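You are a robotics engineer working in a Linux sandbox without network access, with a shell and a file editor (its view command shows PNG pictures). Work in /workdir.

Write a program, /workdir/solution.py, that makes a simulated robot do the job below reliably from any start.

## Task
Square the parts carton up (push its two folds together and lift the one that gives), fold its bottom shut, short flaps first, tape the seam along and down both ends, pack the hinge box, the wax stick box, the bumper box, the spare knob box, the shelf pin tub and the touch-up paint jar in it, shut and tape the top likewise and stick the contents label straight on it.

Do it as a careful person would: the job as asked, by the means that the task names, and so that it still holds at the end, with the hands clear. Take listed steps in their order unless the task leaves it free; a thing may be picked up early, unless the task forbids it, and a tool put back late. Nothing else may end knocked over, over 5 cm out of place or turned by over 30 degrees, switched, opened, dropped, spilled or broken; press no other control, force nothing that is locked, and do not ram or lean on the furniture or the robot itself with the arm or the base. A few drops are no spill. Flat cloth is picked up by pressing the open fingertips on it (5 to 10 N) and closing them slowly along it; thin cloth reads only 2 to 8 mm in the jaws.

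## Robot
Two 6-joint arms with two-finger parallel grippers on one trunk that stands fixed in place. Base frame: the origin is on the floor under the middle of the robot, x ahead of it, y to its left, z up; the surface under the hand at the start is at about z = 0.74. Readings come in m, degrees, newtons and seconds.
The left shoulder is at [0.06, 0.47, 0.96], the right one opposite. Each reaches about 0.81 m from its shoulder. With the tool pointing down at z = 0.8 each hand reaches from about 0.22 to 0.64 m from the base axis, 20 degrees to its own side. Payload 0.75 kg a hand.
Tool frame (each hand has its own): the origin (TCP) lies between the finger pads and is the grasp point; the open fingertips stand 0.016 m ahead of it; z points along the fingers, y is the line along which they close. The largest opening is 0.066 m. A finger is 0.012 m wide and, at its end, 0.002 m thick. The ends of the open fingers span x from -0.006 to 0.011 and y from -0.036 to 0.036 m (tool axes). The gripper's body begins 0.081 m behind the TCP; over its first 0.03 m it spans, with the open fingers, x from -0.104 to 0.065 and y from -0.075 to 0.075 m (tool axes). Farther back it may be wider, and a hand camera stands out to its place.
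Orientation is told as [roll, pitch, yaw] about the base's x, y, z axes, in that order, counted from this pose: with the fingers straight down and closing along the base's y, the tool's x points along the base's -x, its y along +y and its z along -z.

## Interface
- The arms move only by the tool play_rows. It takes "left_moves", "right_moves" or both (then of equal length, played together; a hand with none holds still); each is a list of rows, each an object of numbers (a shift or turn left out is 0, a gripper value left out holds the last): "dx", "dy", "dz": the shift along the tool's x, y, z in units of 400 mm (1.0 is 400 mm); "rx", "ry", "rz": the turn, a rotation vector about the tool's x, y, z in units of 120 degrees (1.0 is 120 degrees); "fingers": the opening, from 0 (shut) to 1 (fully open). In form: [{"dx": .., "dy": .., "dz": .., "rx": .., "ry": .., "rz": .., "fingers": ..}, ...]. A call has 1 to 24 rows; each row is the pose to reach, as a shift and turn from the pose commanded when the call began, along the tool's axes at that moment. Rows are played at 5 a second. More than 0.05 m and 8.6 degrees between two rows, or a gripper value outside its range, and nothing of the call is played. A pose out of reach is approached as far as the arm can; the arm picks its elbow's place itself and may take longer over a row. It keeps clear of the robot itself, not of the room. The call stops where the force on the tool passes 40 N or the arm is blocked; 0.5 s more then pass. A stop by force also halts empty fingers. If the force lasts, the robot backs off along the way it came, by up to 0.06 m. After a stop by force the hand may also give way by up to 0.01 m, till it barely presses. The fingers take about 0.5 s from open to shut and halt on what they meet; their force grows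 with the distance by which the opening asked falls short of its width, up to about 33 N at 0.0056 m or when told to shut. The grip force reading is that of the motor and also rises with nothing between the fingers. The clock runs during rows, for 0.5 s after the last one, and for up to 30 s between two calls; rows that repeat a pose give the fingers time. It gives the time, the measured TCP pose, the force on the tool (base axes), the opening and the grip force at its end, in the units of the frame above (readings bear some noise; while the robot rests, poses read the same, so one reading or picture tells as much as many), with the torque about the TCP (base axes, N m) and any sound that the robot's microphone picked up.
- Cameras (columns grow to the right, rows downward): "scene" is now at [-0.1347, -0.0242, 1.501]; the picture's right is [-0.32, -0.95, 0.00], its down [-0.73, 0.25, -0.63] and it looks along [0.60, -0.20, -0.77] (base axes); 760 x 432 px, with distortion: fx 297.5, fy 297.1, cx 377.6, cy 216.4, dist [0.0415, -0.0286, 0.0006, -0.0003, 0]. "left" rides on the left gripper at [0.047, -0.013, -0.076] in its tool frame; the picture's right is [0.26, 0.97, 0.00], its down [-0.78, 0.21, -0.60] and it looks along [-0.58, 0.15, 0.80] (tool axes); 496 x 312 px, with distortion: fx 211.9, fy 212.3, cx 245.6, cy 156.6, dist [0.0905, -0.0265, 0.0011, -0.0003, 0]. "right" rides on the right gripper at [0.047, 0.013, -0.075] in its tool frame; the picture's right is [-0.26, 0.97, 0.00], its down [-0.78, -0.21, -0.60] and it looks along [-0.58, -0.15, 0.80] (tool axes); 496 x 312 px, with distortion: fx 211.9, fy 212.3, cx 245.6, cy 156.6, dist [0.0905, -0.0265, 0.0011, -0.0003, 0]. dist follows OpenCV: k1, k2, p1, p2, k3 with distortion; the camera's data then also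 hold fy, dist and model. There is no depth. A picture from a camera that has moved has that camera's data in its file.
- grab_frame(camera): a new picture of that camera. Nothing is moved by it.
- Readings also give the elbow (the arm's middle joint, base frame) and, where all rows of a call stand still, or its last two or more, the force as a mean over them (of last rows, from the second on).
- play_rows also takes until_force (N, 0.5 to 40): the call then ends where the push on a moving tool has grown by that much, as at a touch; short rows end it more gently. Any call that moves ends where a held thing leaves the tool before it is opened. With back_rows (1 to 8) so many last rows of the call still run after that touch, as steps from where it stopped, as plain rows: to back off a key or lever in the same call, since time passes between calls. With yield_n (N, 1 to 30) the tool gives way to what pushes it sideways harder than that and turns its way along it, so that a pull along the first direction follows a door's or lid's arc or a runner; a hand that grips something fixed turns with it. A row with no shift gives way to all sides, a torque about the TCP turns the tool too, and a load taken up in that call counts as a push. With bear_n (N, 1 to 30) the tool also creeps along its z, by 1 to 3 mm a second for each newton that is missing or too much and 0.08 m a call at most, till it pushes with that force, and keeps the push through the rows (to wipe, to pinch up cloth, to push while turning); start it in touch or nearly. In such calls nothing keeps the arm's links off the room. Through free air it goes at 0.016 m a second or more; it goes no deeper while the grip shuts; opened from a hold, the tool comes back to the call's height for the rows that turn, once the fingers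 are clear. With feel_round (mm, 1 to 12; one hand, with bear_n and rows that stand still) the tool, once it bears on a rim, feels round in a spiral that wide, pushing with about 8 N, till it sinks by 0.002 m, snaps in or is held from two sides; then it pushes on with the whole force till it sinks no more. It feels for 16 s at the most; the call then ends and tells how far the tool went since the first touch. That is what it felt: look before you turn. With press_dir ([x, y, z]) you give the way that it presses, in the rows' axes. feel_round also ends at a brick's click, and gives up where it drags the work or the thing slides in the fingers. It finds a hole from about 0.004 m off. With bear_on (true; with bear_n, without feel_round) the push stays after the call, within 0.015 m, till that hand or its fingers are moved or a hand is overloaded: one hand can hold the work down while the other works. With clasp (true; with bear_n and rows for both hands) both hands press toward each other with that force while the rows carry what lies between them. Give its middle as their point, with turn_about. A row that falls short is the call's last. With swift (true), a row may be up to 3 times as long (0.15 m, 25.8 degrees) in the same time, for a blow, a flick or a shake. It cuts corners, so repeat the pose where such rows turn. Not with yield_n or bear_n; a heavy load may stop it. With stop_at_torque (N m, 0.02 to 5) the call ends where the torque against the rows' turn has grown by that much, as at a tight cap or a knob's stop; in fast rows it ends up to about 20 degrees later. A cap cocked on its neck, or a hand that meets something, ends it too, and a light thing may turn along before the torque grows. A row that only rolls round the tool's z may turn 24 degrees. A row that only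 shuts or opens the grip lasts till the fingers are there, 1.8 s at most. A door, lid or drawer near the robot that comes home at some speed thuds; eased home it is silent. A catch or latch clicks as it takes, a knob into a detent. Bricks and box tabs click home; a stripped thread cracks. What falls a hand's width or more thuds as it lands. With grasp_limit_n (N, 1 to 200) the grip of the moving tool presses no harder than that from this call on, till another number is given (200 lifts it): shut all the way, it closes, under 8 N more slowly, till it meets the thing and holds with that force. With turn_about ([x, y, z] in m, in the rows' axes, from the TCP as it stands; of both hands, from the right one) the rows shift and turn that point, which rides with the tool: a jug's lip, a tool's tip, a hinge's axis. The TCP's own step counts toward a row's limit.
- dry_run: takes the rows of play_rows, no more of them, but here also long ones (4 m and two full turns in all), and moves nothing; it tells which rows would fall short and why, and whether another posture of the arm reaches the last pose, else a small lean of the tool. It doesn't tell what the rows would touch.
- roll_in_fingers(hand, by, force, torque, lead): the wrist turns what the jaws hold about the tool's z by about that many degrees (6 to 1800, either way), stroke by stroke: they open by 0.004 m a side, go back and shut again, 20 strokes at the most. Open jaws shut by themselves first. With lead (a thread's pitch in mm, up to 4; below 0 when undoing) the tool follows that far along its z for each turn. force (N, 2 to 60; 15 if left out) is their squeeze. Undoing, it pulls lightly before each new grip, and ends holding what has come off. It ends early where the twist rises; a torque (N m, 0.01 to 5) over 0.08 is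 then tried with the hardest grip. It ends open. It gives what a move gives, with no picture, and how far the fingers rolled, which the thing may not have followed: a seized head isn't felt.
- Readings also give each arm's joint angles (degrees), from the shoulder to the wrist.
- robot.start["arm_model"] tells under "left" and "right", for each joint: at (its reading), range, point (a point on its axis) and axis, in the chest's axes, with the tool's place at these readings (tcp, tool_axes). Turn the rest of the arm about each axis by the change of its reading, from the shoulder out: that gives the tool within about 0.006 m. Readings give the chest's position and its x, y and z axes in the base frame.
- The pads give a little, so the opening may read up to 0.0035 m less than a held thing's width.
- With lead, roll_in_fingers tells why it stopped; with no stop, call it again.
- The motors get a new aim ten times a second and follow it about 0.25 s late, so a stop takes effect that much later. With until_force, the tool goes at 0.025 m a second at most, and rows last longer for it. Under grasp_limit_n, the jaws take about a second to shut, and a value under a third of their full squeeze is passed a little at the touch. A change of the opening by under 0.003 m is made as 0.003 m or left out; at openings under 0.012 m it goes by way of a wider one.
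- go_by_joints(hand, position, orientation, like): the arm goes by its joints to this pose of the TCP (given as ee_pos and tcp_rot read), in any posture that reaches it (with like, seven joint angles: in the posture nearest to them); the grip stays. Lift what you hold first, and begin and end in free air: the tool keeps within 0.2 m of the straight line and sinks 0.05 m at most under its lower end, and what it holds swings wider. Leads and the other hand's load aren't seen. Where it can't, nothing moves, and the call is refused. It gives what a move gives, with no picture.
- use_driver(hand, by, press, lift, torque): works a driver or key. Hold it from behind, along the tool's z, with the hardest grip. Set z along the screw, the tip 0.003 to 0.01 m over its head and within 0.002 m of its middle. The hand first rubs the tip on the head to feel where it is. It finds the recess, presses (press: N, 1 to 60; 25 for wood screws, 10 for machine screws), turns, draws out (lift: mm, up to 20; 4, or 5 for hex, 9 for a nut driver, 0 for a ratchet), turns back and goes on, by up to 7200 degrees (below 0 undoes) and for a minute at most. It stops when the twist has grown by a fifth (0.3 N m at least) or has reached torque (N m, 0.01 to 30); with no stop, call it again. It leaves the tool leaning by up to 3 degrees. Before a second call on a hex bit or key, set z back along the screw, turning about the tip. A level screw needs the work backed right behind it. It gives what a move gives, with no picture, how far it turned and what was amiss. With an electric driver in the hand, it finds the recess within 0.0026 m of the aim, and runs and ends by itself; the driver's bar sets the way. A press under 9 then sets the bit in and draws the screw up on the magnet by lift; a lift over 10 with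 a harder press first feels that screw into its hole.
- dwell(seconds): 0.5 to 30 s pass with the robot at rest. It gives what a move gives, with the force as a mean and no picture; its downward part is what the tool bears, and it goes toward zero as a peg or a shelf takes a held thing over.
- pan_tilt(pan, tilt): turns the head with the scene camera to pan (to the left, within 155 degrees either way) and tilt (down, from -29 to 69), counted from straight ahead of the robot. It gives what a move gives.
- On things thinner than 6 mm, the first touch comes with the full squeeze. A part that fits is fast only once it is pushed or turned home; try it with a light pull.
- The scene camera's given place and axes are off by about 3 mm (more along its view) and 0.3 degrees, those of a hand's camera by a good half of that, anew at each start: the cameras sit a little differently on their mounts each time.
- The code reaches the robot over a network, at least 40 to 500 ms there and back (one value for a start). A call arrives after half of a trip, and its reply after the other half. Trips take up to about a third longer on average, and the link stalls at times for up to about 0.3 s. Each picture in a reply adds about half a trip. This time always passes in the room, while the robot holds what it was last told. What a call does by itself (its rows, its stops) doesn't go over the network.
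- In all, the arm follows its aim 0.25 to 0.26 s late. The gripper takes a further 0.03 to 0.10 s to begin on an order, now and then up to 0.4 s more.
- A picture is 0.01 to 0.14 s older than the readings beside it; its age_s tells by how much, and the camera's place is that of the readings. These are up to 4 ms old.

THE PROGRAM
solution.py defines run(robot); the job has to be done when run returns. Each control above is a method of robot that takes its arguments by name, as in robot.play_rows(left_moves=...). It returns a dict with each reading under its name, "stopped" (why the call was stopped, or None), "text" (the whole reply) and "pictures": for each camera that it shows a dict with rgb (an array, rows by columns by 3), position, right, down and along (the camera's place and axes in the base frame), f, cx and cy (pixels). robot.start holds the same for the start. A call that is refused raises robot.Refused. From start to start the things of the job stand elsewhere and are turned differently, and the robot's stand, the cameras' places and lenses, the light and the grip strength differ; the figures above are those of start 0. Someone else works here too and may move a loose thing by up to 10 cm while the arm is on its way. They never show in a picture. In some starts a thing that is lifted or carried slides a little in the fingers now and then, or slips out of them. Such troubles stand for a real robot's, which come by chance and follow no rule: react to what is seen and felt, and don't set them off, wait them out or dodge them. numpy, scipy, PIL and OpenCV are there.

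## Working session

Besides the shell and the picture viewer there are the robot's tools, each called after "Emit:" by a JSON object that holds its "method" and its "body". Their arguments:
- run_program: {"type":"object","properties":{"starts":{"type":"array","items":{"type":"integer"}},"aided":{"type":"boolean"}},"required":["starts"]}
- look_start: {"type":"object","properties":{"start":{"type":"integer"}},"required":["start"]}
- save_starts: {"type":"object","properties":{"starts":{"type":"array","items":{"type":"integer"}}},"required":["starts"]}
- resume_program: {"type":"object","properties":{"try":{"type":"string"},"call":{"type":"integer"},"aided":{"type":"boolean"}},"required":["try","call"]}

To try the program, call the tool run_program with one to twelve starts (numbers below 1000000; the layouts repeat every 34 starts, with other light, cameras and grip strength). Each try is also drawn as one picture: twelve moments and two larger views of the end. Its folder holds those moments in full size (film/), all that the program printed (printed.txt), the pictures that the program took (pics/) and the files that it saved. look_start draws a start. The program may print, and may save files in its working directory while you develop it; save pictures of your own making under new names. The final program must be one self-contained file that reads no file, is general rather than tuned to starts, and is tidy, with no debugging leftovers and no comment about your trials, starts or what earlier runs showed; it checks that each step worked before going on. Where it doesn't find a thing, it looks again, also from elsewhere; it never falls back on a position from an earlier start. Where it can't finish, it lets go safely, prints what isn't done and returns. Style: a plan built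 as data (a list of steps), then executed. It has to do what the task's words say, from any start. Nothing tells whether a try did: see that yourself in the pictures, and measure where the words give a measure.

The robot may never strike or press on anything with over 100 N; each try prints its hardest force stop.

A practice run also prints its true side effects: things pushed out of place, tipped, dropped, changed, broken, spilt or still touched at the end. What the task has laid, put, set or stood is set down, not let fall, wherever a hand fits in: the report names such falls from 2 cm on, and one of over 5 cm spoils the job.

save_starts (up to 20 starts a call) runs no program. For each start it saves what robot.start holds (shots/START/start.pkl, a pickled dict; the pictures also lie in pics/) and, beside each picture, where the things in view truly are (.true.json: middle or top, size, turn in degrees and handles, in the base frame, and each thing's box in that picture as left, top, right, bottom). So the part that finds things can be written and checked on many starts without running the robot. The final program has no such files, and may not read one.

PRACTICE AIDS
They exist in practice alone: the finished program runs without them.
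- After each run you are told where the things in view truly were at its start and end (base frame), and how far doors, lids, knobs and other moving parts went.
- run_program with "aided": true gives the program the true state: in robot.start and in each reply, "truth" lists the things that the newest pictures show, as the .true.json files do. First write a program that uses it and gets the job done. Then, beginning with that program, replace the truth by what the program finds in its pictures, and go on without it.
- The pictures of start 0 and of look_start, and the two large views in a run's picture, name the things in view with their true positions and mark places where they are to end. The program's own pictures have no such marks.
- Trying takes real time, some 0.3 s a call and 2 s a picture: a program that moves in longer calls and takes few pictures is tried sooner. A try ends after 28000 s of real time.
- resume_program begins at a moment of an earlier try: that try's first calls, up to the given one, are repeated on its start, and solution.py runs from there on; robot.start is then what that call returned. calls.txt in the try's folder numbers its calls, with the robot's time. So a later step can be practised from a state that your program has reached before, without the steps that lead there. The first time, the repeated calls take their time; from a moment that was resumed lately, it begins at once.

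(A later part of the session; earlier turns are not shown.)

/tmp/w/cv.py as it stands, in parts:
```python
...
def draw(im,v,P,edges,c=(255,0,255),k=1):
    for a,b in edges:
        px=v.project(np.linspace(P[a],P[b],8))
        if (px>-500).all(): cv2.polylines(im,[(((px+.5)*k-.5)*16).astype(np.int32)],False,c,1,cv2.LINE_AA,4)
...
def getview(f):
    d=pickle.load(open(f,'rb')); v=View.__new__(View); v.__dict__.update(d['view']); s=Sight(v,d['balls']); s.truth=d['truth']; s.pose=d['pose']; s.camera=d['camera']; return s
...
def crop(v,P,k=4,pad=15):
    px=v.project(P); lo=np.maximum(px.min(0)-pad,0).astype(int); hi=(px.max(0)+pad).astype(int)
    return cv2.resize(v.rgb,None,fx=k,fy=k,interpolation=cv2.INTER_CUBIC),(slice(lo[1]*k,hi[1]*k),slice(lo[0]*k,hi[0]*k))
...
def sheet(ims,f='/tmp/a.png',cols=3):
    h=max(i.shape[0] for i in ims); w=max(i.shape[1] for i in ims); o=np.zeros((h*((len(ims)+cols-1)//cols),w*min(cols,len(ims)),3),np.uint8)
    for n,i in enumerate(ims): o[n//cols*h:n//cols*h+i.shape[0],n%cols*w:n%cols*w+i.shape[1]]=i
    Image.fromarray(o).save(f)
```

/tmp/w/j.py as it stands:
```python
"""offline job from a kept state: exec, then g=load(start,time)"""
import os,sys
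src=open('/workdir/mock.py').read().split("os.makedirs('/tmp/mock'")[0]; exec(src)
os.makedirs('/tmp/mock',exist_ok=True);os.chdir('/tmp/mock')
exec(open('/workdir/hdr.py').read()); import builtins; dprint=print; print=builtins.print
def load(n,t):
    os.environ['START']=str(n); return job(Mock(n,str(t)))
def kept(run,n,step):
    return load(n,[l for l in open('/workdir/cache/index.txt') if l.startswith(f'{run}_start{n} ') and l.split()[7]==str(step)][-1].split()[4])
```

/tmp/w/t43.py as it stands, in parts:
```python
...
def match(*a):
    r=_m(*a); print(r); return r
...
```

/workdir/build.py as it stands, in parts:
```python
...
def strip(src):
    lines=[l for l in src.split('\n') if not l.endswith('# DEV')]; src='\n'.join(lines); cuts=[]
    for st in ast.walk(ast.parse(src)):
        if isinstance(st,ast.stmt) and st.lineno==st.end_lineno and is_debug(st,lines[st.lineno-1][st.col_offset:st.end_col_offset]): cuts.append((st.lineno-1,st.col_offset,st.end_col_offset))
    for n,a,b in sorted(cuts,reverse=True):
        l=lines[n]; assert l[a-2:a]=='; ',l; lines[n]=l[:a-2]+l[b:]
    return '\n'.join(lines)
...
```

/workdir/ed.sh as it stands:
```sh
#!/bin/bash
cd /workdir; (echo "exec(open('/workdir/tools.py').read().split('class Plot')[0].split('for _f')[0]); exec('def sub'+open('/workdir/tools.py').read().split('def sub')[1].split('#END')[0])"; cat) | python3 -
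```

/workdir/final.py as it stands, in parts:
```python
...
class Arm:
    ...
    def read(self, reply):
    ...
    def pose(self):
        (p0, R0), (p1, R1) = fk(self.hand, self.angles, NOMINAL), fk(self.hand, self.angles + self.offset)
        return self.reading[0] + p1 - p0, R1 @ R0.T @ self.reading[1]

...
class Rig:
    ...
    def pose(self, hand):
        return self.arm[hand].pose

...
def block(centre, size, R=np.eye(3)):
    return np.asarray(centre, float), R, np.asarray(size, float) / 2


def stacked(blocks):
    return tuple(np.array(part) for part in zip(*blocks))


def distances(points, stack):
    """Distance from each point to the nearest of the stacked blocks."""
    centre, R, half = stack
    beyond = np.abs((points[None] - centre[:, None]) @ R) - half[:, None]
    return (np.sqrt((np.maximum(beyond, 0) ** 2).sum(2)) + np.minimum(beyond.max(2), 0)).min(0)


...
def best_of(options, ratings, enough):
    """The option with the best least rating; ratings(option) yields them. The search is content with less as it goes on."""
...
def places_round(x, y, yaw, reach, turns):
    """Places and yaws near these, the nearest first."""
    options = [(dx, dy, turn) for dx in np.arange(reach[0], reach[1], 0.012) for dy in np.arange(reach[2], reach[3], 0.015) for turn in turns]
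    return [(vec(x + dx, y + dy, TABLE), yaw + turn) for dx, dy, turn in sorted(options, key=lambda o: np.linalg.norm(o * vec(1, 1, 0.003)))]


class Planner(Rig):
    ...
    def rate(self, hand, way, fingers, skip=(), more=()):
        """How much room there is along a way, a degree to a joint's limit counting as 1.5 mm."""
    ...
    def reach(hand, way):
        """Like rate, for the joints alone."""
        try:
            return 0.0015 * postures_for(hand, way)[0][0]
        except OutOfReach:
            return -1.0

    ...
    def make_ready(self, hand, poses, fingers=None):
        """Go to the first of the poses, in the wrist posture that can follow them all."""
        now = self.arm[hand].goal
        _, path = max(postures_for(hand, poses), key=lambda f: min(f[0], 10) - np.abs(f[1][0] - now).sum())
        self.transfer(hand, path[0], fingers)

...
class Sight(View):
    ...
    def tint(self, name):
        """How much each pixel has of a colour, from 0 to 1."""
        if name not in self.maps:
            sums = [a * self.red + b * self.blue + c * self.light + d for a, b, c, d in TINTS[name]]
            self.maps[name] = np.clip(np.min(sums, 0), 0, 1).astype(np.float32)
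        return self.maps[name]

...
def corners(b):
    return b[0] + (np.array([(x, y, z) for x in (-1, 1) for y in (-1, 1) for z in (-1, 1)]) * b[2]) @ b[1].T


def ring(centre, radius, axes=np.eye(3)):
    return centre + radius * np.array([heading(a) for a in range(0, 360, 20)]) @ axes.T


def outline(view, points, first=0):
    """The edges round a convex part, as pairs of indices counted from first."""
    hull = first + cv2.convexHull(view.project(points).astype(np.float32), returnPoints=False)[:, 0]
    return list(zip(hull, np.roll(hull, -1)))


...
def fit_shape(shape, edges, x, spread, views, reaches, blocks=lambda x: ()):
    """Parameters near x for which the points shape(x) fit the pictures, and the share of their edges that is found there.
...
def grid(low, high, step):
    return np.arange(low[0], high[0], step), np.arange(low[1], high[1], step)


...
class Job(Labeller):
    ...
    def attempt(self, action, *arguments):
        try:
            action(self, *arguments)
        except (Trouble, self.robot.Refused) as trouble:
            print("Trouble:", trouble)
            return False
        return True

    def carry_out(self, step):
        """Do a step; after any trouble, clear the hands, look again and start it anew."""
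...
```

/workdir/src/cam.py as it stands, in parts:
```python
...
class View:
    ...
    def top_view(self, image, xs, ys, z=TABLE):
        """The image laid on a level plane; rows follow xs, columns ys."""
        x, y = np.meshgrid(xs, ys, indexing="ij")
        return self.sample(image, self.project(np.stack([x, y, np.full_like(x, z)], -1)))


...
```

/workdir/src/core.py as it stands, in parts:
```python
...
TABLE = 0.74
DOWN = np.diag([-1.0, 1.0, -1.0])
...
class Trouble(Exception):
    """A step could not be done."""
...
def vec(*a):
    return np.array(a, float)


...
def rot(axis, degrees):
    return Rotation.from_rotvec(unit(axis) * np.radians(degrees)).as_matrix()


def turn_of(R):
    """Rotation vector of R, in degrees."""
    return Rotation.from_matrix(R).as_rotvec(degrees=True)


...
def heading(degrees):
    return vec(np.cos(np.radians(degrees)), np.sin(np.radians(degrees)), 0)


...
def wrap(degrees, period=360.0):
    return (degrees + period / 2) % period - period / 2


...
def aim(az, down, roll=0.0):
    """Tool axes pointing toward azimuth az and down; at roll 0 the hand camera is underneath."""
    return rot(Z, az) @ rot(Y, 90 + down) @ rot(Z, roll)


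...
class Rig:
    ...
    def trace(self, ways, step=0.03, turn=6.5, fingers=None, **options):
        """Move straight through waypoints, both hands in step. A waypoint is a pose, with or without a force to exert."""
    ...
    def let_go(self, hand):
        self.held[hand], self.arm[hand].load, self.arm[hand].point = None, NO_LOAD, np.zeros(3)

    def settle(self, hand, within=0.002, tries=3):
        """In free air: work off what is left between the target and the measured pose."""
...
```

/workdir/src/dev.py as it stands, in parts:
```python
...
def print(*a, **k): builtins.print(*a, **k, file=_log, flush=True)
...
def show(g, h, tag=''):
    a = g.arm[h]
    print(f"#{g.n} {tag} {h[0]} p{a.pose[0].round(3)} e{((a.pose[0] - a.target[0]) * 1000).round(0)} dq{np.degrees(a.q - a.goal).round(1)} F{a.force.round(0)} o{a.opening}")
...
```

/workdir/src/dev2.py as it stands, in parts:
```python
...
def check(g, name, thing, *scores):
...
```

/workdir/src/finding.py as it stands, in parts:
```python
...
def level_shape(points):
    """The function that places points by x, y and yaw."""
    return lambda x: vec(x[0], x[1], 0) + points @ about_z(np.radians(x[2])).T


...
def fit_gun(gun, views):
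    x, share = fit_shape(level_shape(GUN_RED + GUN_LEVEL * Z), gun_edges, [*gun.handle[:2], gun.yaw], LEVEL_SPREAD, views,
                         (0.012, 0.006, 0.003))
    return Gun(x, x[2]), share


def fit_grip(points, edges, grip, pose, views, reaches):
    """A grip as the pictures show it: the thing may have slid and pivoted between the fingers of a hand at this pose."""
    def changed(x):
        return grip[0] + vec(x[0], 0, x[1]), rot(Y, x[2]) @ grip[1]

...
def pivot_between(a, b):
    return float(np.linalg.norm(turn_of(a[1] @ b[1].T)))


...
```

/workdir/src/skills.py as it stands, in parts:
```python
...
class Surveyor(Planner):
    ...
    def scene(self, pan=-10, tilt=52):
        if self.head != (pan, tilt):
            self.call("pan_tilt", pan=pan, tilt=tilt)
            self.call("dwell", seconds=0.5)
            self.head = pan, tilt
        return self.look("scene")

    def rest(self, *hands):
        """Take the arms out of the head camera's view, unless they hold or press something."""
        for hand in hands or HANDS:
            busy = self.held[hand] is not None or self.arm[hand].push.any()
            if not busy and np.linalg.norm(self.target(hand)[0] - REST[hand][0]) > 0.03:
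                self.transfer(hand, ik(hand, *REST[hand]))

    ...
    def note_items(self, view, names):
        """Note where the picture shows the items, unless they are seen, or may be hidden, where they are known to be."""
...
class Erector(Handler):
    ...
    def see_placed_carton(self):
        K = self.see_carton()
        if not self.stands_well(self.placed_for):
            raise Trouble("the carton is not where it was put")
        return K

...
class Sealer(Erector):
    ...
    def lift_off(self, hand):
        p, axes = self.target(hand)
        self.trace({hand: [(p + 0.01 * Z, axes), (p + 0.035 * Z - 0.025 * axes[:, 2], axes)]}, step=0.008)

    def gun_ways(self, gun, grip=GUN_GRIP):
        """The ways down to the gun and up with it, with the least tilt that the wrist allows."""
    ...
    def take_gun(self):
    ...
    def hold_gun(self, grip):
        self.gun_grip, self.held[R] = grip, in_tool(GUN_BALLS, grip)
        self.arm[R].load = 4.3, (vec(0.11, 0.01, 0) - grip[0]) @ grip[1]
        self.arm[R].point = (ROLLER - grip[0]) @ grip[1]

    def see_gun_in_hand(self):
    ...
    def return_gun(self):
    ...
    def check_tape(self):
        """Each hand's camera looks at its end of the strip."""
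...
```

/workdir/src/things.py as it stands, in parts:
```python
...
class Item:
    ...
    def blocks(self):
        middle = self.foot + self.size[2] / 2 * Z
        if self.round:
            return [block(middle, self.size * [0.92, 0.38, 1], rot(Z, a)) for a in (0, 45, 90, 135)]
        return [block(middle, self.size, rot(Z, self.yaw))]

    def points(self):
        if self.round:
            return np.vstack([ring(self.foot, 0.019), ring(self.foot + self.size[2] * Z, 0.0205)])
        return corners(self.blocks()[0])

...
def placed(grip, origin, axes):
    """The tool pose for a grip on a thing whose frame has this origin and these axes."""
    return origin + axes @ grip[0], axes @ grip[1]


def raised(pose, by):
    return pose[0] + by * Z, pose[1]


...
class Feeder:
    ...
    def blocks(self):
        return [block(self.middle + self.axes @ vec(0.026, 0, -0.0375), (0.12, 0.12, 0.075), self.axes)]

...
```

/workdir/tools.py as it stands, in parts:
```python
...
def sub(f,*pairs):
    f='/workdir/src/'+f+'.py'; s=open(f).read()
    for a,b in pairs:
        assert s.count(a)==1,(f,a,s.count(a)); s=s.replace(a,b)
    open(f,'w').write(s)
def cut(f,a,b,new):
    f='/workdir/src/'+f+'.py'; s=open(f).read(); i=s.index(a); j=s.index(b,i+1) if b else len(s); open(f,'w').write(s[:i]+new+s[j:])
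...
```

```bash
cd /workdir && ls runs/087_start1/views | awk '$0>="0540"' | head -12; cat > /tmp/w/t42.py <<'E'
exec(open('/tmp/w/cv.py').read())
D='/workdir/runs/087_start1/views/'
vs=[getview(D+f) for f in ('0549r.pkl','0570r.pkl','0571s.pkl','0590s.pkl')]
for v in vs: print(v.truth.get('red tape gun'), v.pose[R][0].round(3), v.pose[R][1].round(2).tolist())
sheet([cv2.resize(v.rgb,(760,432)) if i<2 else cv2.resize(v.rgb[60:276,330:710],(760,432),interpolation=cv2.INTER_CUBIC) for i,v in enumerate(vs)],cols=2)
E
python3 /tmp/w/t42.py
```

```text
0549r.pkl
0550s.pkl
0570r.pkl
0571s.pkl
0582s.pkl
0585s.pkl
0586s.pkl
0587s.pkl
0590s.pkl
0593s.pkl
0596s.pkl
0599s.pkl
{'name': 'red tape gun', 'centre': [0.408, -0.19, 1.087], 'size': [0.307, 0.125, 0.058], 'yaw': -42.0, 'tilt': 92, 'foot_top_z': [0.927, 1.247], 'handles': [[0.393, -0.168, 1.178]]} [ 0.396 -0.173  1.123] [[0.04, -0.44, 0.9], [-0.08, 0.9, 0.44], [-1.0, -0.09, -0.0]]
{'name': 'red tape gun', 'centre': [0.467, -0.693, 0.834], 'size': [0.307, 0.125, 0.058], 'yaw': -45.0, 'tilt': 72, 'foot_top_z': [0.725, 0.942], 'handles': [[0.403, -0.637, 0.876]]} [ 0.423 -0.624  0.88 ] [[0.99, 0.06, 0.11], [0.12, -0.25, -0.96], [-0.03, 0.97, -0.26]]
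{'name': 'red tape gun', 'centre': [0.467, -0.693, 0.834], 'size': [0.307, 0.125, 0.058], 'yaw': -45.0, 'tilt': 72, 'foot_top_z': [0.725, 0.942], 'handles': [[0.403, -0.637, 0.876]]} [ 0.423 -0.624  0.88 ] [[0.99, 0.06, 0.11], [0.12, -0.25, -0.96], [-0.03, 0.97, -0.26]]
{'name': 'red tape gun', 'centre': [0.472, -0.72, 0.789], 'size': [0.307, 0.125, 0.058], 'yaw': -14.0, 'tilt': 90, 'foot_top_z': [0.676, 0.903], 'handles': [[0.381, -0.697, 0.772]]} [ 0.26  -0.661  1.096] [[-1.0, 0.0, -0.01], [0.0, 1.0, 0.01], [0.01, 0.01, -1.0]]
```

View /tmp/a.png

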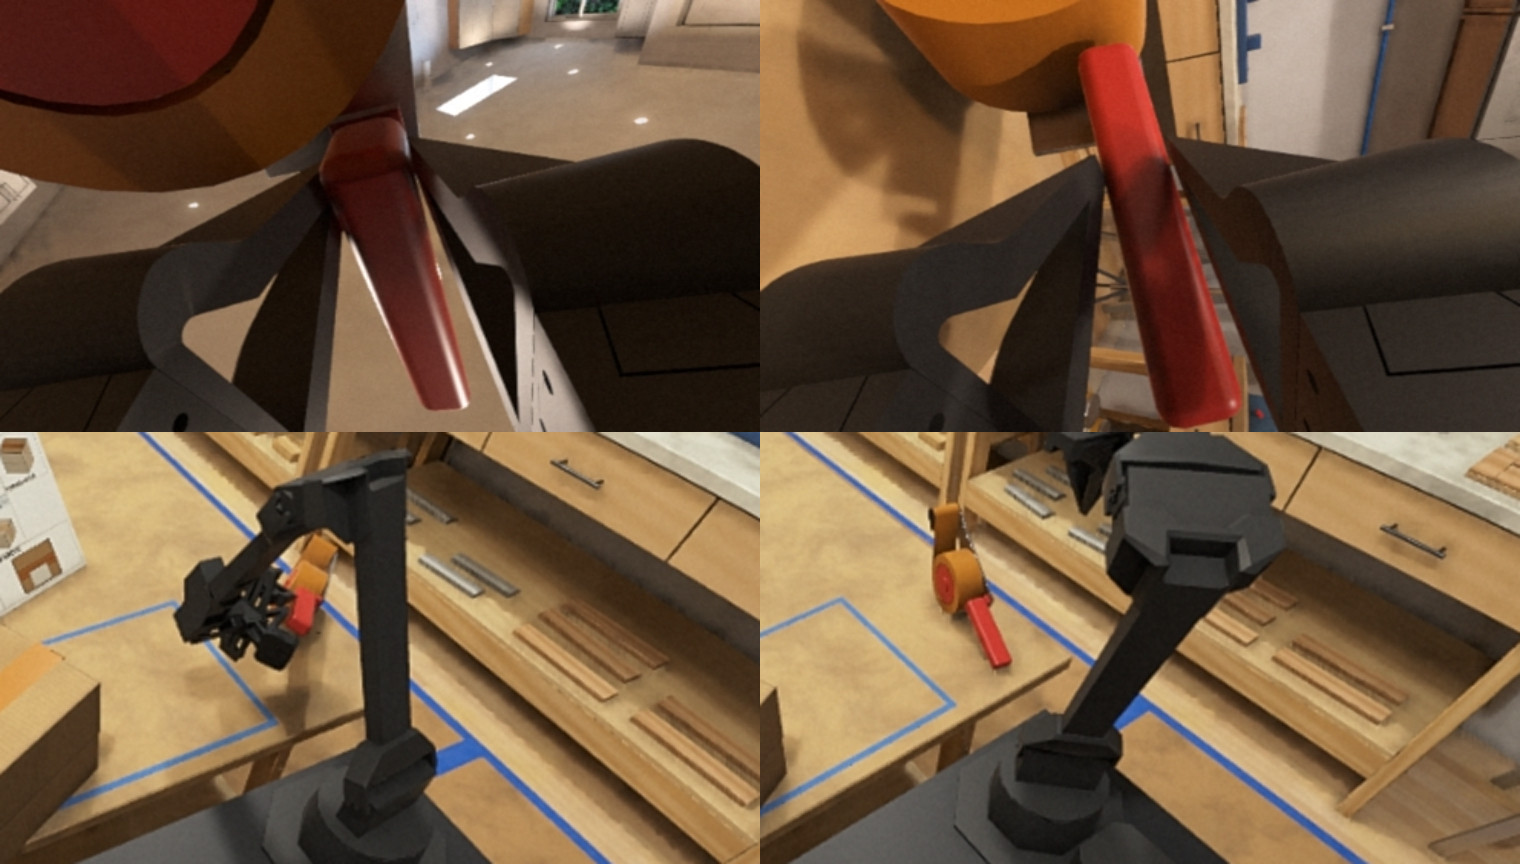

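```bash
cd /workdir && for n in 1 3 4 5 7 8 11 12 14 15; do echo "start $n: $(grep -A1 'gun grip' runs/087_start$n/log.txt | grep true | sed 's/ *true *//; s/\[ *//g; s/\]//g' | awk '{printf "%d/%d/%d ", $1*1000, $3*1000, $5}')"; grep -h 'held thing\|thud\|Trouble' runs/087_start$n/log.txt | cut -c1-140 | sort | uniq -c | sort -rn | head -8; done; grep -i 'trouble\|slip\|moved' runs/087_start*/printed.txt | head
```

```text
start 1: 53/2/-4 55/1/-2 5/23/-51 
      3 Trouble: cannot find the tape gun
      1 Trouble: the carton does not stay open
      1 Trouble: something slipped out of the right hand
      1    >> 574 ['stopped in row 9 (right hand): the held thing left the tool; the commanded pose is now the measured one']
start 3: 53/5/0 52/5/0 50/5/0 53/5/0 51/5/0 50/5/0 
      1 Trouble: the fingers missed the bumper box
start 4: 55/3/-1 55/4/0 56/4/0 55/3/-1 54/3/0 55/4/0 
start 5: 54/5/-2 53/4/-1 45/2/-3 53/4/-2 53/3/0 48/2/-4 
start 7: 53/4/-1 53/3/0 52/3/0 53/3/-1 53/4/0 52/2/0 
      1 Trouble: the fingers missed the shelf pin tub
start 8: 54/13/2 54/13/1 54/13/1 55/4/2 53/4/3 53/4/1 
      1 Trouble: something slipped out of the left hand
      1    >> 521 ['heard: thud', 'stopped in row 8 (left hand): the held thing left the tool; the commanded pose is now the measured one']
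start 11: 54/5/1 54/5/1 49/5/0 54/4/-1 54/3/0 53/2/0 
      1 Trouble: there is no place for the carton that both hands can reach
      1 Trouble: the fingers missed the shelf pin tub
start 12: 54/5/-2 53/6/0 55/6/0 55/4/-1 53/5/0 54/5/0 
      1 Trouble: the carton does not stay open
start 14: 55/3/0 53/4/0 52/5/0 55/2/0 54/2/0 54/3/0 56/4/0 54/4/0 53/5/-4 
      1 Trouble: there is no place for the carton that both hands can reach
      1 Trouble: the tape does not run along the whole seam and down both ends
      1 Trouble: the fingers missed the hinge box
      1 Trouble: something slipped out of the left hand
      1    >> 696 ['stopped in row 5 (left hand): the held thing left the tool; the commanded pose is now the measured one']
start 15: 56/3/-1 57/4/-1 56/2/-1 54/4/-2 55/5/0 55/3/0 
      1 Trouble: cannot find the label on the carton
```

```bash
cd /workdir && grep -B8 -A10 'held thing' runs/087_start8/log.txt | cut -c1-150; echo ------; grep -B8 -A10 'held thing' runs/087_start14/log.txt | cut -c1-150; echo; grep -l 'held thing left' runs/*/log.txt | while read f; do echo "$f: $(grep 'held thing left' $f | cut -c1-70 | tr '\n' ';')"; done | tail -40
```

```text
   IN bumper box du3 da-1 yaw-1 tilt0 [ 7. 27.]
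KEEP 14 pack the bumper box time 1145.8 n 509
== 15 pack the hinge box t=1146 real 1012
#510 see carton at [ 0.366 -0.011] -78.5 sh 2 fl [1. 1.] err [ 2. -3. -0.] -0.3 sh 1.9 true 0 -0 0 1 [0.99]
#515 see hinge box [ 2. -0.] 0 [0.74 0.96]
#517 pick l p[0.344 0.315 0.763] e[ 2.  1. -2.] dq[ 0.3  0.4 -0.2 -0.1 -0.4  0.3] F[ 4. -2. -1.] o0.066
  width 0.0436
#520 see carton at [ 0.365 -0.011] -77.9 sh 2 fl [ 2. -0.] err [ 1. -4. -0.] 0.7 sh 2.3 true -0 1 [0.97]
   >> 521 ['heard: thud', 'stopped in row 8 (left hand): the held thing left the tool; the commanded pose is now the measured one']
Trouble: something slipped out of the left hand
#527 see hinge box [ 3. -0.] 4 [0.91 0.  ]
#527 see spare knob box [4. 2.] -9 [0.72 0.9 ]
#527 see shelf pin tub [3. 0.] 0 [0.8  0.98]
#527 see touch-up paint jar [ 0. -2.] 0 [0.67 0.9 ]
#530 see carton at [ 0.365 -0.011] -77.9 sh 2 fl [ 1. -0.] err [ 0. -3.  1.] 0.2 sh 2.4 true 0 [0.99]
#531 see carton at [ 0.365 -0.012] -77.9 sh 2 fl [ 2. -0.] err [ 0. -3.  1.] 0.2 sh 2.4 true 0 [1.]
#534 see hinge box [ 1. -1.] -0 [0.78 0.99]
#537 pick l p[0.386 0.207 0.765] e[ 0. -0.  0.] dq[ 0.  -0.1  0.  -0.2 -0.1  0.3] F[-0.  0.  1.] o0.0653
  width 0.0436
------
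  inside 0.8
   IN shelf pin tub du-2 da-3 yaw-3 tilt8 [ 3. 43.]
KEEP 17 pack the shelf pin tub time 1386.9 n 685
== 18 pack the spare knob box t=1387 real 1193
#686 see carton at [ 0.364 -0.005] -78.5 sh 2 fl [ 2. -2.] err [ 1. -2. -0.] 0.3 sh 2.4 true 0 0 0 -1 [0.89]
#691 see spare knob box [1. 1.] -0 [0.54 0.95]
#694 pick l p[0.341 0.687 0.766] e[1. 2. 1.] dq[-0.  -0.1 -0.3  0.5  0.1 -0.8] F[ 1.  2. -0.] o0.0616
  width 0.0412
   >> 696 ['stopped in row 5 (left hand): the held thing left the tool; the commanded pose is now the measured one']
Trouble: something slipped out of the left hand
#702 see spare knob box [2. 3.] 80 [0.68 0.84]
#705 see carton at [ 0.363 -0.005] -78.5 sh 2 fl [ 1. -1.] err [-0. -1.  0.] -0.2 sh 2.5 true 0 [0.95]
#706 see carton at [ 0.363 -0.005] -78.4 sh 2 fl [ 2. -1.] err [-0. -1.  0.] -0.1 sh 2.4 true 0 [0.93]
#708 see spare knob box [0. 1.] -0 [0.62 0.96]
#710 pick l p[0.339 0.685 0.766] e[0. 0. 1.] dq[-0.1 -0.2  0.1  0.1 -0.2 -0. ] F[ 2.  2. -0.] o0.0617
  width 0.0412
#713 see carton at [ 0.363 -0.005] -78.5 sh 2 fl [ 2. -1.] [0.92]
#716 see carton at [ 0.365 -0.005] -78.9 sh 2 fl [2. 0.] err [ 2. -2. -0.] -0.2 sh 1.9 true 0 0 0 -1 [0.9]
#723 in l p[ 0.345 -0.01   0.83 ] e[ 1.  1. -0.] dq[ 0.1  0.2 -0.3  0.1  0.3  0.1] F[-10.  13.  -1.] o0.0412

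runs/015_start0/log.txt:    >> 97 ['stopped in row 8 (right hand): the held thing left the tool;
runs/066_start0/log.txt:    >> 146 ['stopped in row 6 (left hand): the held thing left the tool;
runs/067_start0/log.txt:    >> 289 ['heard: thud', 'stopped in row 8 (left hand): the held thin;   >> 298 ['stopped in row 5 (left hand): the held thing left the tool;
runs/081_start5/log.txt:    >> 332 ['stopped in row 9 (right hand): the held thing left the too;
runs/082_start5/log.txt:    >> 72 ['stopped in row 3 (right hand): the held thing left the tool;
runs/087_start1/log.txt:    >> 574 ['stopped in row 9 (right hand): the held thing left the too;
runs/087_start14/log.txt:    >> 696 ['stopped in row 5 (left hand): the held thing left the tool;
runs/087_start8/log.txt:    >> 521 ['heard: thud', 'stopped in row 8 (left hand): the held thin;
```

```bash
cd /workdir && sed -n 1,75p src/core.py | grep -n "def aim" -A12; ./ed.sh <<'E'
cut('things','class Gun:','    def blocks(self):\n        return [block(self.handle','''class Gun:
    """The tape gun on the bench: the middle of its handle, the direction from there toward the roller, and its roll about that.

    It belongs on its side, at roll 0; after a fall it may stand on either rim or lie on its other side."""

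    def __init__(self, handle, yaw, roll=0):
        self.yaw, self.roll = yaw, roll
        self.axes = rot(Z, yaw) @ rot(Y, -np.interp(roll, [-110, -90, -70, 70, 90, 110], [0, 21, 0, 0, 7, 0])) @ rot(X, roll)
        self.handle = vec(*handle[:2], TABLE - (GUN_HULL @ self.axes[2]).min())

    def at(self, points):
        return self.handle + points @ self.axes.T

''')
sub('things',('''GUN_GRIP = (vec''','''GUN_ROLL = np.vstack([ring(HUB * [1, 1, side], 0.0525) for side in (1, -1)])
GUN_HULL = np.vstack([GUN_ROLL * [1, 1, 0.029 / 0.024], GUN_RED[18:], corners(block(ROLLER, (0.025, 0.025, 0.05)))])
GUN_GRIP = (vec'''))
sub('finding',('''def fit_gun(gun, views):
    x, share = fit_shape(level_shape(GUN_RED + GUN_LEVEL * Z), gun_edges, [*gun.handle[:2], gun.yaw], LEVEL_SPREAD, views,
                         (0.012, 0.006, 0.003))
    return Gun(x, x[2]), share
''','''def fit_gun(gun, views):
    x, share = fit_shape(level_shape(GUN_RED + GUN_LEVEL * Z), gun_edges, [*gun.handle[:2], gun.yaw], LEVEL_SPREAD, views,
                         (0.012, 0.006, 0.003))
    return Gun(x, x[2]), share


def find_fallen_gun(view, low, high):
    """The gun in any of the ways in which it can rest, found by its handle, and how well its handle and its roll of tape fit."""
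    def edges(view, points):
        return [("orange", outline(view, points[:36])), ("red", outline(view, points[36:], 36))]

    xs, ys = grid(low, high, 0.003)
    bar = np.linspace(-0.05 * X, 0.05 * X, 12)
    middle, _ = match(view.top_view(view.tint("red"), xs, ys, GUN_LEVEL + 0.005), xs, ys, bar,
                      np.vstack([bar + 0.035 * Y, bar - 0.035 * Y]), range(0, 180, 6))
    fits = []
    for roll in (0, -90, 90, 180):
        for yaw in (middle[2], middle[2] - 180):
            for shift in (-0.02, 0.005):
                x, share = fit_shape(lambda x: Gun(x, x[2], roll).at(np.vstack([GUN_ROLL, GUN_RED[18:]])), edges,
                                     [*(middle + shift * heading(yaw))[:2], yaw], LEVEL_SPREAD, [view], (0.016, 0.008, 0.004))
                fits.append((Gun(x, wrap(x[2]), roll), share))
    print('  fallen', [(gun.roll, round(gun.yaw), round(share, 2)) for gun, share in sorted(fits, key=lambda fit: -fit[1])[:5]])  # DEV
    return max(fits, key=lambda fit: fit[1])
'''),
('''    fits = []
    for pivot in (0, -12, 12, -26, 26):
        fits.append(fit_shape(shape, edges, [0, 0, pivot], vec(0.01, 0.01, 15), views, reaches))
        if fits[-1][1] > 0.8:
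            break
''','''    fits = []
    for slide in (0, -0.022, -0.045):
        for pivot in (0, -12, 12, -26, 26, -42, 42, -58, 58):
            fits.append(fit_shape(shape, edges, [slide, 0.0002 * abs(pivot), pivot], vec(0.01, 0.01, 15), views, reaches))
            if fits[-1][1] > 0.55:
                return changed(fits[-1][0]), fits[-1][1]
'''))
sub('ways',('''def berth_pose(''','''def righting_way(gun, goal, axes):
    """The hand takes the handle from above, carries the gun low to the goal's place and yaw, and rolls it as far as the goal."""
    grip = GUN_GRIP[0] * X + 0.003 * gun.axes[2], gun.axes.T @ axes
    guns = [Gun(gun.handle + (goal.handle - gun.handle) * k, gun.yaw + (goal.yaw - gun.yaw) * k, gun.roll) for k in np.linspace(0, 1, 13)]
    start = gun.roll if gun.roll * goal.roll >= 0 else -gun.roll
    guns += [Gun(goal.handle, goal.yaw, roll) for roll in np.linspace(start, goal.roll, 8)[1:]]
    first, *_, last = poses = [placed(grip, each.handle, each.axes) for each in guns]
    return ([(first[0] - back * axes[:, 2], axes) for back in (0.09, 0.04, 0)], [raised(pose, 0.008) for pose in poses] + [last],
            [(last[0] - back * last[1][:, 2], last[1]) for back in (0.045, 0.08)], guns)


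def berth_pose('''))
E
cat > /tmp/w/t46.py <<'E'
exec(open('/tmp/w/cv.py').read())
import glob
dprint=print
globals()['print']=builtins.print
D='/workdir/runs/087_start%d/views/%s.pkl'
ims=[]
for n,f in ((1,'0590s'),(1,'0593s'),(1,'0596s'),(1,'0495s'),(1,'0070s'),(3,'0070s'),(5,'0070s'),(11,'0070s')):
    v=getview(D%(n,f)); t=time.time(); gun,share=find_fallen_gun(v,(.15,-.9),(.75,0)); T=v.truth['red tape gun']
    print(n,f,gun.roll,round(gun.yaw),round(share,2),(gun.handle-T['handles'][0]).round(3),T['yaw'],time.time()-t)
    P=gun.at(np.vstack([GUN_ROLL,GUN_RED[18:]])); im,sl=crop(v,P,4,25); draw(im,v,P,outline(v,P[:36])+outline(v,P[36:],36),k=4); ims.append(im[sl])
sheet(ims,cols=4)
for n,a,b in ((1,'0570r','0571s'),(1,'0549r','0550s')):
    vs=[getview(D%(n,a)),getview(D%(n,b))]; t=time.time()
    grip,share=fit_grip(GUN_RED,gun_edges,GUN_GRIP,vs[0].pose[R],vs,(.012,.006,.003)); print(grip[0],turn_of(grip[1]@GUN_GRIP[1].T),share,time.time()-t)
E
python3 /tmp/w/t46.py
```

```text
  fallen [(-90, -14, 0.77), (-90, -15, 0.54), (0, 158, 0.52), (0, 158, 0.48), (90, -22, 0.48)]
1 0590s -90 -14 0.77 [0.    0.002 0.001] -14.0 0.7969605922698975
  fallen [(-90, -14, 0.81), (0, -26, 0.52), (0, 159, 0.52), (90, 153, 0.5), (0, 159, 0.48)]
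1 0593s -90 -14 0.81 [0.001 0.001 0.001] -14.0 0.8963236808776855
  fallen [(-90, -14, 0.75), (-90, -17, 0.55), (0, -25, 0.5), (0, -26, 0.5), (90, -21, 0.49)]
1 0596s -90 -14 0.75 [-0.     0.002  0.001] -14.0 0.718203067779541
  fallen [(0, 7, 0.98), (0, 7, 0.98), (0, -173, 0.71), (0, -173, 0.71), (90, 179, 0.67)]
1 0495s 0 7 0.98 [-0.     0.002  0.   ] 7.0 0.7892448902130127
  fallen [(0, 7, 0.96), (0, 7, 0.96), (-90, 27, 0.89), (-90, 25, 0.74), (0, -172, 0.68)]
1 0070s 0 7 0.96 [-0.001  0.003  0.   ] 7.0 0.6159627437591553
  fallen [(0, 9, 0.95), (0, 9, 0.93), (-90, 28, 0.76), (90, 16, 0.64), (-90, 24, 0.57)]Traceback (most recent call last):
  File "/tmp/w/t46.py", line 8, in <module>
    v=getview(D%(n,f)); t=time.time(); gun,share=find_fallen_gun(v,(.15,-.9),(.75,0)); T=v.truth['red tape gun']
                                                                                         ~~~~~~~^^^^^^^^^^^^^^^^
KeyError: 'red tape gun'
```

View /tmp/a.png

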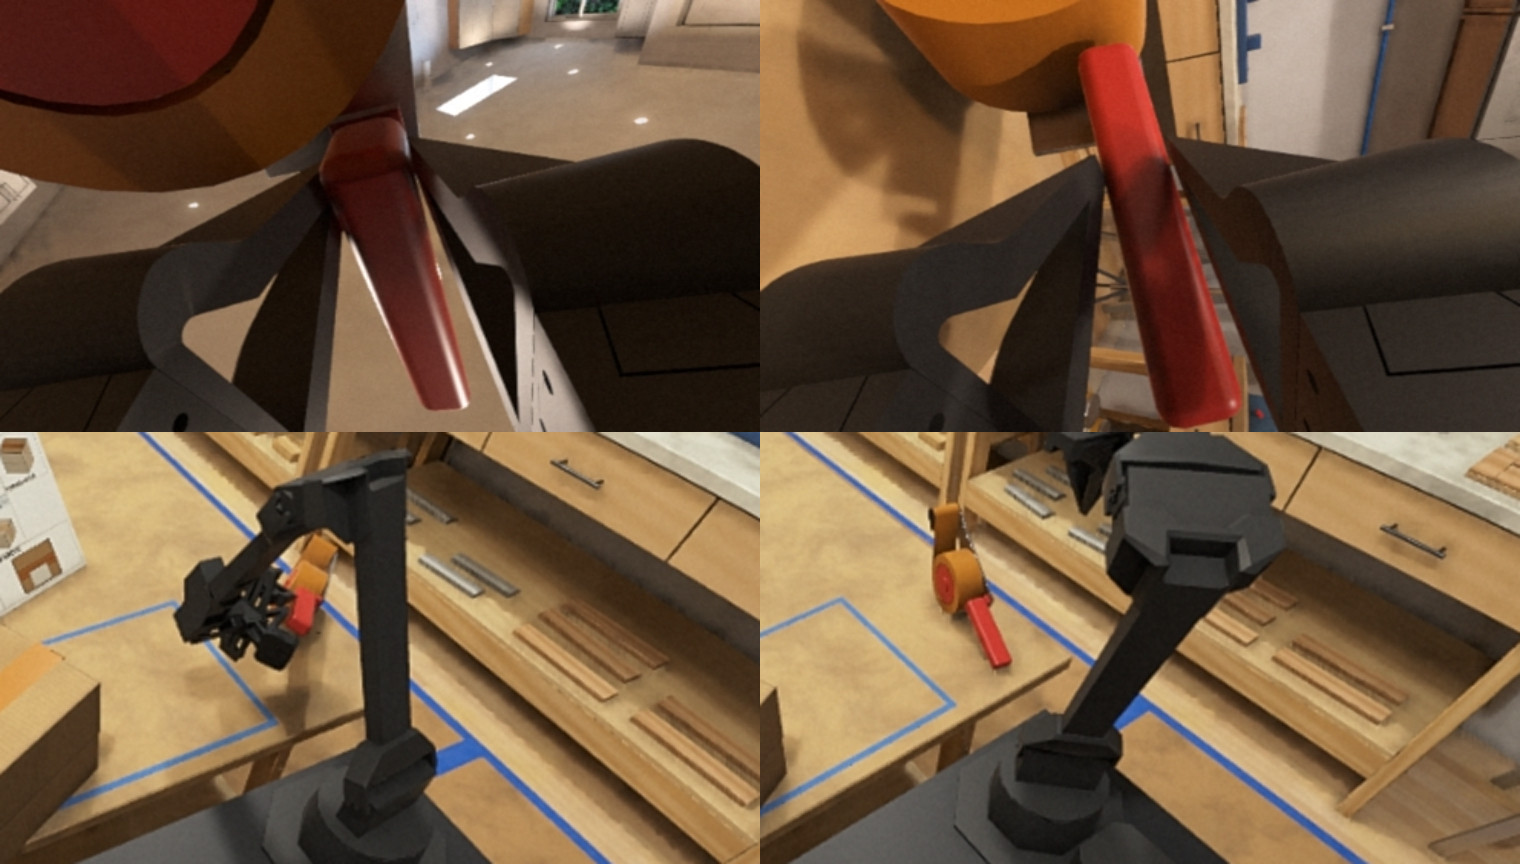

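```bash
cd /workdir && ./ed.sh <<'E'
sub('skills',('''        del self.things["gun"]
        self.hold_gun(GUN_GRIP)
''','''        del self.things["gun"]
        self.gun_home = self.gun
        self.hold_gun(GUN_GRIP)
'''),
('''    def take_gun(self):
        self.rest(R)
''','''    def take_gun(self):
        self.restore_gun()
        self.rest(R)
'''),
('''    def roll(self, K, first, last):''','''    def see_fallen_gun(self):
        self.rest(R)
        gun, share = max((find_fallen_gun(self.scene(pan), (0.15, self.mark[1] - 0.5), (0.8, 0.15)) for pan in (-35, -15)), key=lambda fit: fit[1])
        check(self, "tape gun", gun, share, gun.roll)  # DEV
        if share < 0.5:
            raise Trouble("cannot find the tape gun")
        self.things["gun"] = gun.blocks()
        return gun

    def righting_options(self, gun):
        """Goals and grips for the next move that brings the gun toward lying in its place: off its back, off its rim, or home."""
        rolls = {0: [0], -90: [-28], 90: [28], 180: [-105, 105]}[gun.roll]
        places = [(self.gun_home.handle, self.gun_home.yaw)] * (gun.roll == 0) + places_round(
            0.39, self.mark[1] - 0.26, 0, (-0.036, 0.06, -0.03, 0.12), (0, 20, -20))[::5]
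        for place, yaw in places:
            for turn, roll, flip, lean in product((0, 1), rolls, (180, 0), (0, 15, -15, 30, -30)):
                shortest = wrap(yaw - gun.yaw)
                yield Gun(place, gun.yaw + shortest - turn * np.copysign(360, shortest), roll), aim(gun.yaw, 90 + lean, flip)

    def righting_ratings(self, gun, goal, axes):
        down, along, away, guns = righting_way(gun, goal, axes)
        swept = np.vstack([each.at(GUN_HULL[::3]) for each in guns])
        stack = stacked(self.blocks(("gun", "bench")))
        yield distances(swept, stack).min() + max(0, 0.02 - distances(gun.at(GUN_HULL), stack).min())
        yield self.rate(R, down + along + away, 0.8, ("gun", "bench"))

    def restore_gun(self):
        """See that the gun lies as it did; if it has fallen, turn it onto its side and bring it back."""
        for _ in range(7 if self.gun_home else 0):
            gun, home = self.see_fallen_gun(), self.gun_home
            if gun.roll == 0 and np.linalg.norm(gun.at(HUB) - home.at(HUB)) < 0.03 and abs(wrap(gun.yaw - home.yaw)) < 12:
                self.gun_home = None
                return
            rating, move = best_of(self.righting_options(gun), lambda move: self.righting_ratings(gun, *move), 0.008)
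            if rating < -0.005:
                break
            print('  righting', move[0].handle, move[0].yaw, move[0].roll, turn_of(move[1] @ DOWN).round())  # DEV
            down, along, away, _ = righting_way(gun, *move)
            self.make_ready(R, down + along + away, 1)
            self.settle(R)
            self.trace({R: down[1:]}, step=0.015)
            if self.grip(R, 0) > 0.012:
                print('  gun', self.arm[R].opening)  # DEV
                self.arm[R].load = 4.3, np.zeros(3)
                self.trace({R: along}, step=0.015, turn=4); show(self, R)
            else:
                away = down[-2::-1]
            self.let_go(R)
            self.grip(R, 1)
            self.trace({R: away}, step=0.012)
            self.things["gun"] = move[0].blocks()
        if self.gun_home:
            raise Trouble("the tape gun is not back in its place")

    def roll(self, K, first, last):'''),
('''    jammed = None
''','''    jammed = gun_home = taped = None
'''),
('''        if self.reach(R, sum(parts[first:], [])) < 0.002:
''','''        loose = first == 0 and (pivot_between(grip, GUN_GRIP) > 15 or np.linalg.norm(grip[0] - GUN_GRIP[0]) > 0.02)
        if loose or self.reach(R, sum(parts[first:], [])) < 0.002:
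'''),
('''        K = self.see_placed_carton()
        self.rest(L)
        self.take_gun()
''','''        K = self.see_placed_carton()
        if self.taped == K.stance:
            return
        self.rest(L)
        self.take_gun()
'''),
('''        self.roll(K, 3, 5)
        self.lift_off(L)
        self.return_gun()
        self.rest(L)
        self.check_tape()
''','''        self.roll(K, 3, 5)
        self.taped = K.stance
        self.lift_off(L)
        self.return_gun()
'''),
('''        """Each hand's camera looks at its end of the strip."""
''','''        """Each hand's camera looks at its end of the strip."""
        self.rest(L)
'''),
('''                raise Trouble("the tape does not run''','''                self.taped = None
                raise Trouble("the tape does not run'''),
('''        down, up = self.gun_ways(self.gun, self.gun_grip)
        self.make_ready(R, (down + up)[::-1])
        down, up = self.gun_ways(self.gun, self.see_gun_in_hand())
''','''        down, up = self.gun_ways(self.gun)
        self.make_ready(R, (down + up)[::-1])
        grip = self.see_gun_in_hand()
        down, up = self.gun_ways(self.gun, grip if pivot_between(grip, GUN_GRIP) < 15 else (grip[0], GUN_GRIP[1]))
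'''))
sub('plan',('''Step = namedtuple("Step", "what actions tries", defaults=(4,))''','''Step = namedtuple("Step", "what actions tries vital", defaults=(4, True))'''),
('''            Step(f"tape the {end}", [place, (Job.tape,)])]''','''            Step(f"tape the {end}", [place, (Job.tape,), (Job.check_tape,)], 5),
            Step("put the tape gun back", [(Job.restore_gun,)], 2, vital=False)]'''),
('''    for number, step in enumerate(PLAN):
        if not job.carry_out(step):
            print("Not done:", "; ".join(dict.fromkeys(left.what for left in PLAN[number:])))
            break
    else:
        print("The carton is packed, taped and labelled.")
    job.attempt(Job.rest)
''','''    left = []
    for step in PLAN:
        if any(missed.vital for missed in left) or not job.carry_out(step):
            left.append(step)
    job.attempt(Job.rest)
    print("Not done: " + "; ".join(dict.fromkeys(step.what for step in left)) if left else "The carton is packed, taped and labelled.")
'''),
('''        if loose:
            self.note_items(self.scene(10), loose)
''','''        if loose:
            self.note_items(self.scene(10), loose)
        if self.gun_home and self.held[R] is None:
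            self.see_fallen_gun()
'''))
E
head -22 src/core.py; grep -n "def aim" -A10 src/core.py
sed -i "s/T=v.truth\['red tape gun'\]/T=v.truth.get('red tape gun',dict(handles=[[0,0,0]],yaw=0))/" /tmp/w/t46.py; python3 /tmp/w/t46.py
```

```text
from collections import namedtuple
from functools import lru_cache
from itertools import chain as one_by_one

import cv2
import numpy as np
from scipy import ndimage
from scipy.optimize import least_squares, minimize
from scipy.sparse.csgraph import dijkstra
from scipy.spatial.distance import cdist
from scipy.spatial.transform import Rotation

# ---------------------------------------------------------------- geometry

X, Y, Z = np.eye(3)
TABLE = 0.74
DOWN = np.diag([-1.0, 1.0, -1.0])
HANDS = ("left", "right")
OTHER = {"left": "right", "right": "left"}
FULL_OPENING = 0.066


79:def aim(az, down, roll=0.0):
80-    """Tool axes pointing toward azimuth az and down; at roll 0 the hand camera is underneath."""
81-    return rot(Z, az) @ rot(Y, 90 + down) @ rot(Z, roll)
82-
83-
84-def between(a, b, k):
85-    return a[0] + (b[0] - a[0]) * k, a[1] @ turned(turn_of(a[1].T @ b[1]) * k)
86-
87-
88-def steps_needed(a, b, step, turn):
89-    far = max(np.linalg.norm(b[0] - a[0]) / step, np.linalg.norm(turn_of(a[1].T @ b[1])) / turn)
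  fallen [(-90, -14, 0.77), (-90, -15, 0.54), (0, 158, 0.52), (0, 158, 0.48), (90, -22, 0.48)]
1 0590s -90 -14 0.77 [0.    0.002 0.001] -14.0 0.7834210395812988
  fallen [(-90, -14, 0.81), (0, -26, 0.52), (0, 159, 0.52), (90, 153, 0.5), (0, 159, 0.48)]
1 0593s -90 -14 0.81 [0.001 0.001 0.001] -14.0 0.6773436069488525
  fallen [(-90, -14, 0.75), (-90, -17, 0.55), (0, -25, 0.5), (0, -26, 0.5), (90, -21, 0.49)]
1 0596s -90 -14 0.75 [-0.     0.002  0.001] -14.0 0.7210550308227539
  fallen [(0, 7, 0.98), (0, 7, 0.98), (0, -173, 0.71), (0, -173, 0.71), (90, 179, 0.67)]
1 0495s 0 7 0.98 [-0.     0.002  0.   ] 7.0 0.8484556674957275
  fallen [(0, 7, 0.96), (0, 7, 0.96), (-90, 27, 0.89), (-90, 25, 0.74), (0, -172, 0.68)]
1 0070s 0 7 0.96 [-0.001  0.003  0.   ] 7.0 0.7504029273986816
  fallen [(0, 9, 0.95), (0, 9, 0.93), (-90, 28, 0.76), (90, 16, 0.64), (-90, 24, 0.57)]
3 0070s 0 9 0.95 [ 0.507 -0.673  0.769] 0 0.7309346199035645
  fallen [(0, 1, 0.95), (0, 0, 0.95), (90, 9, 0.59), (-90, 15, 0.57), (90, 9, 0.52)]
5 0070s 0 1 0.95 [ 0.483 -0.67   0.769] 0 0.7319588661193848
  fallen [(0, -2, 0.93), (0, -2, 0.93), (-90, 8, 0.57), (180, 178, 0.57), (-90, 11, 0.55)]
11 0070s 0 -2 0.93 [ 0.415 -0.552  0.769] 0 0.725172758102417
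[0.0291 0.     0.0156] [  0.     -35.1447  -0.    ] 0.5555555555555556 0.3503568172454834
[0.0548 0.     0.005 ] [ 0.    -0.827  0.   ] 0.6020408163265306 0.04592561721801758
```

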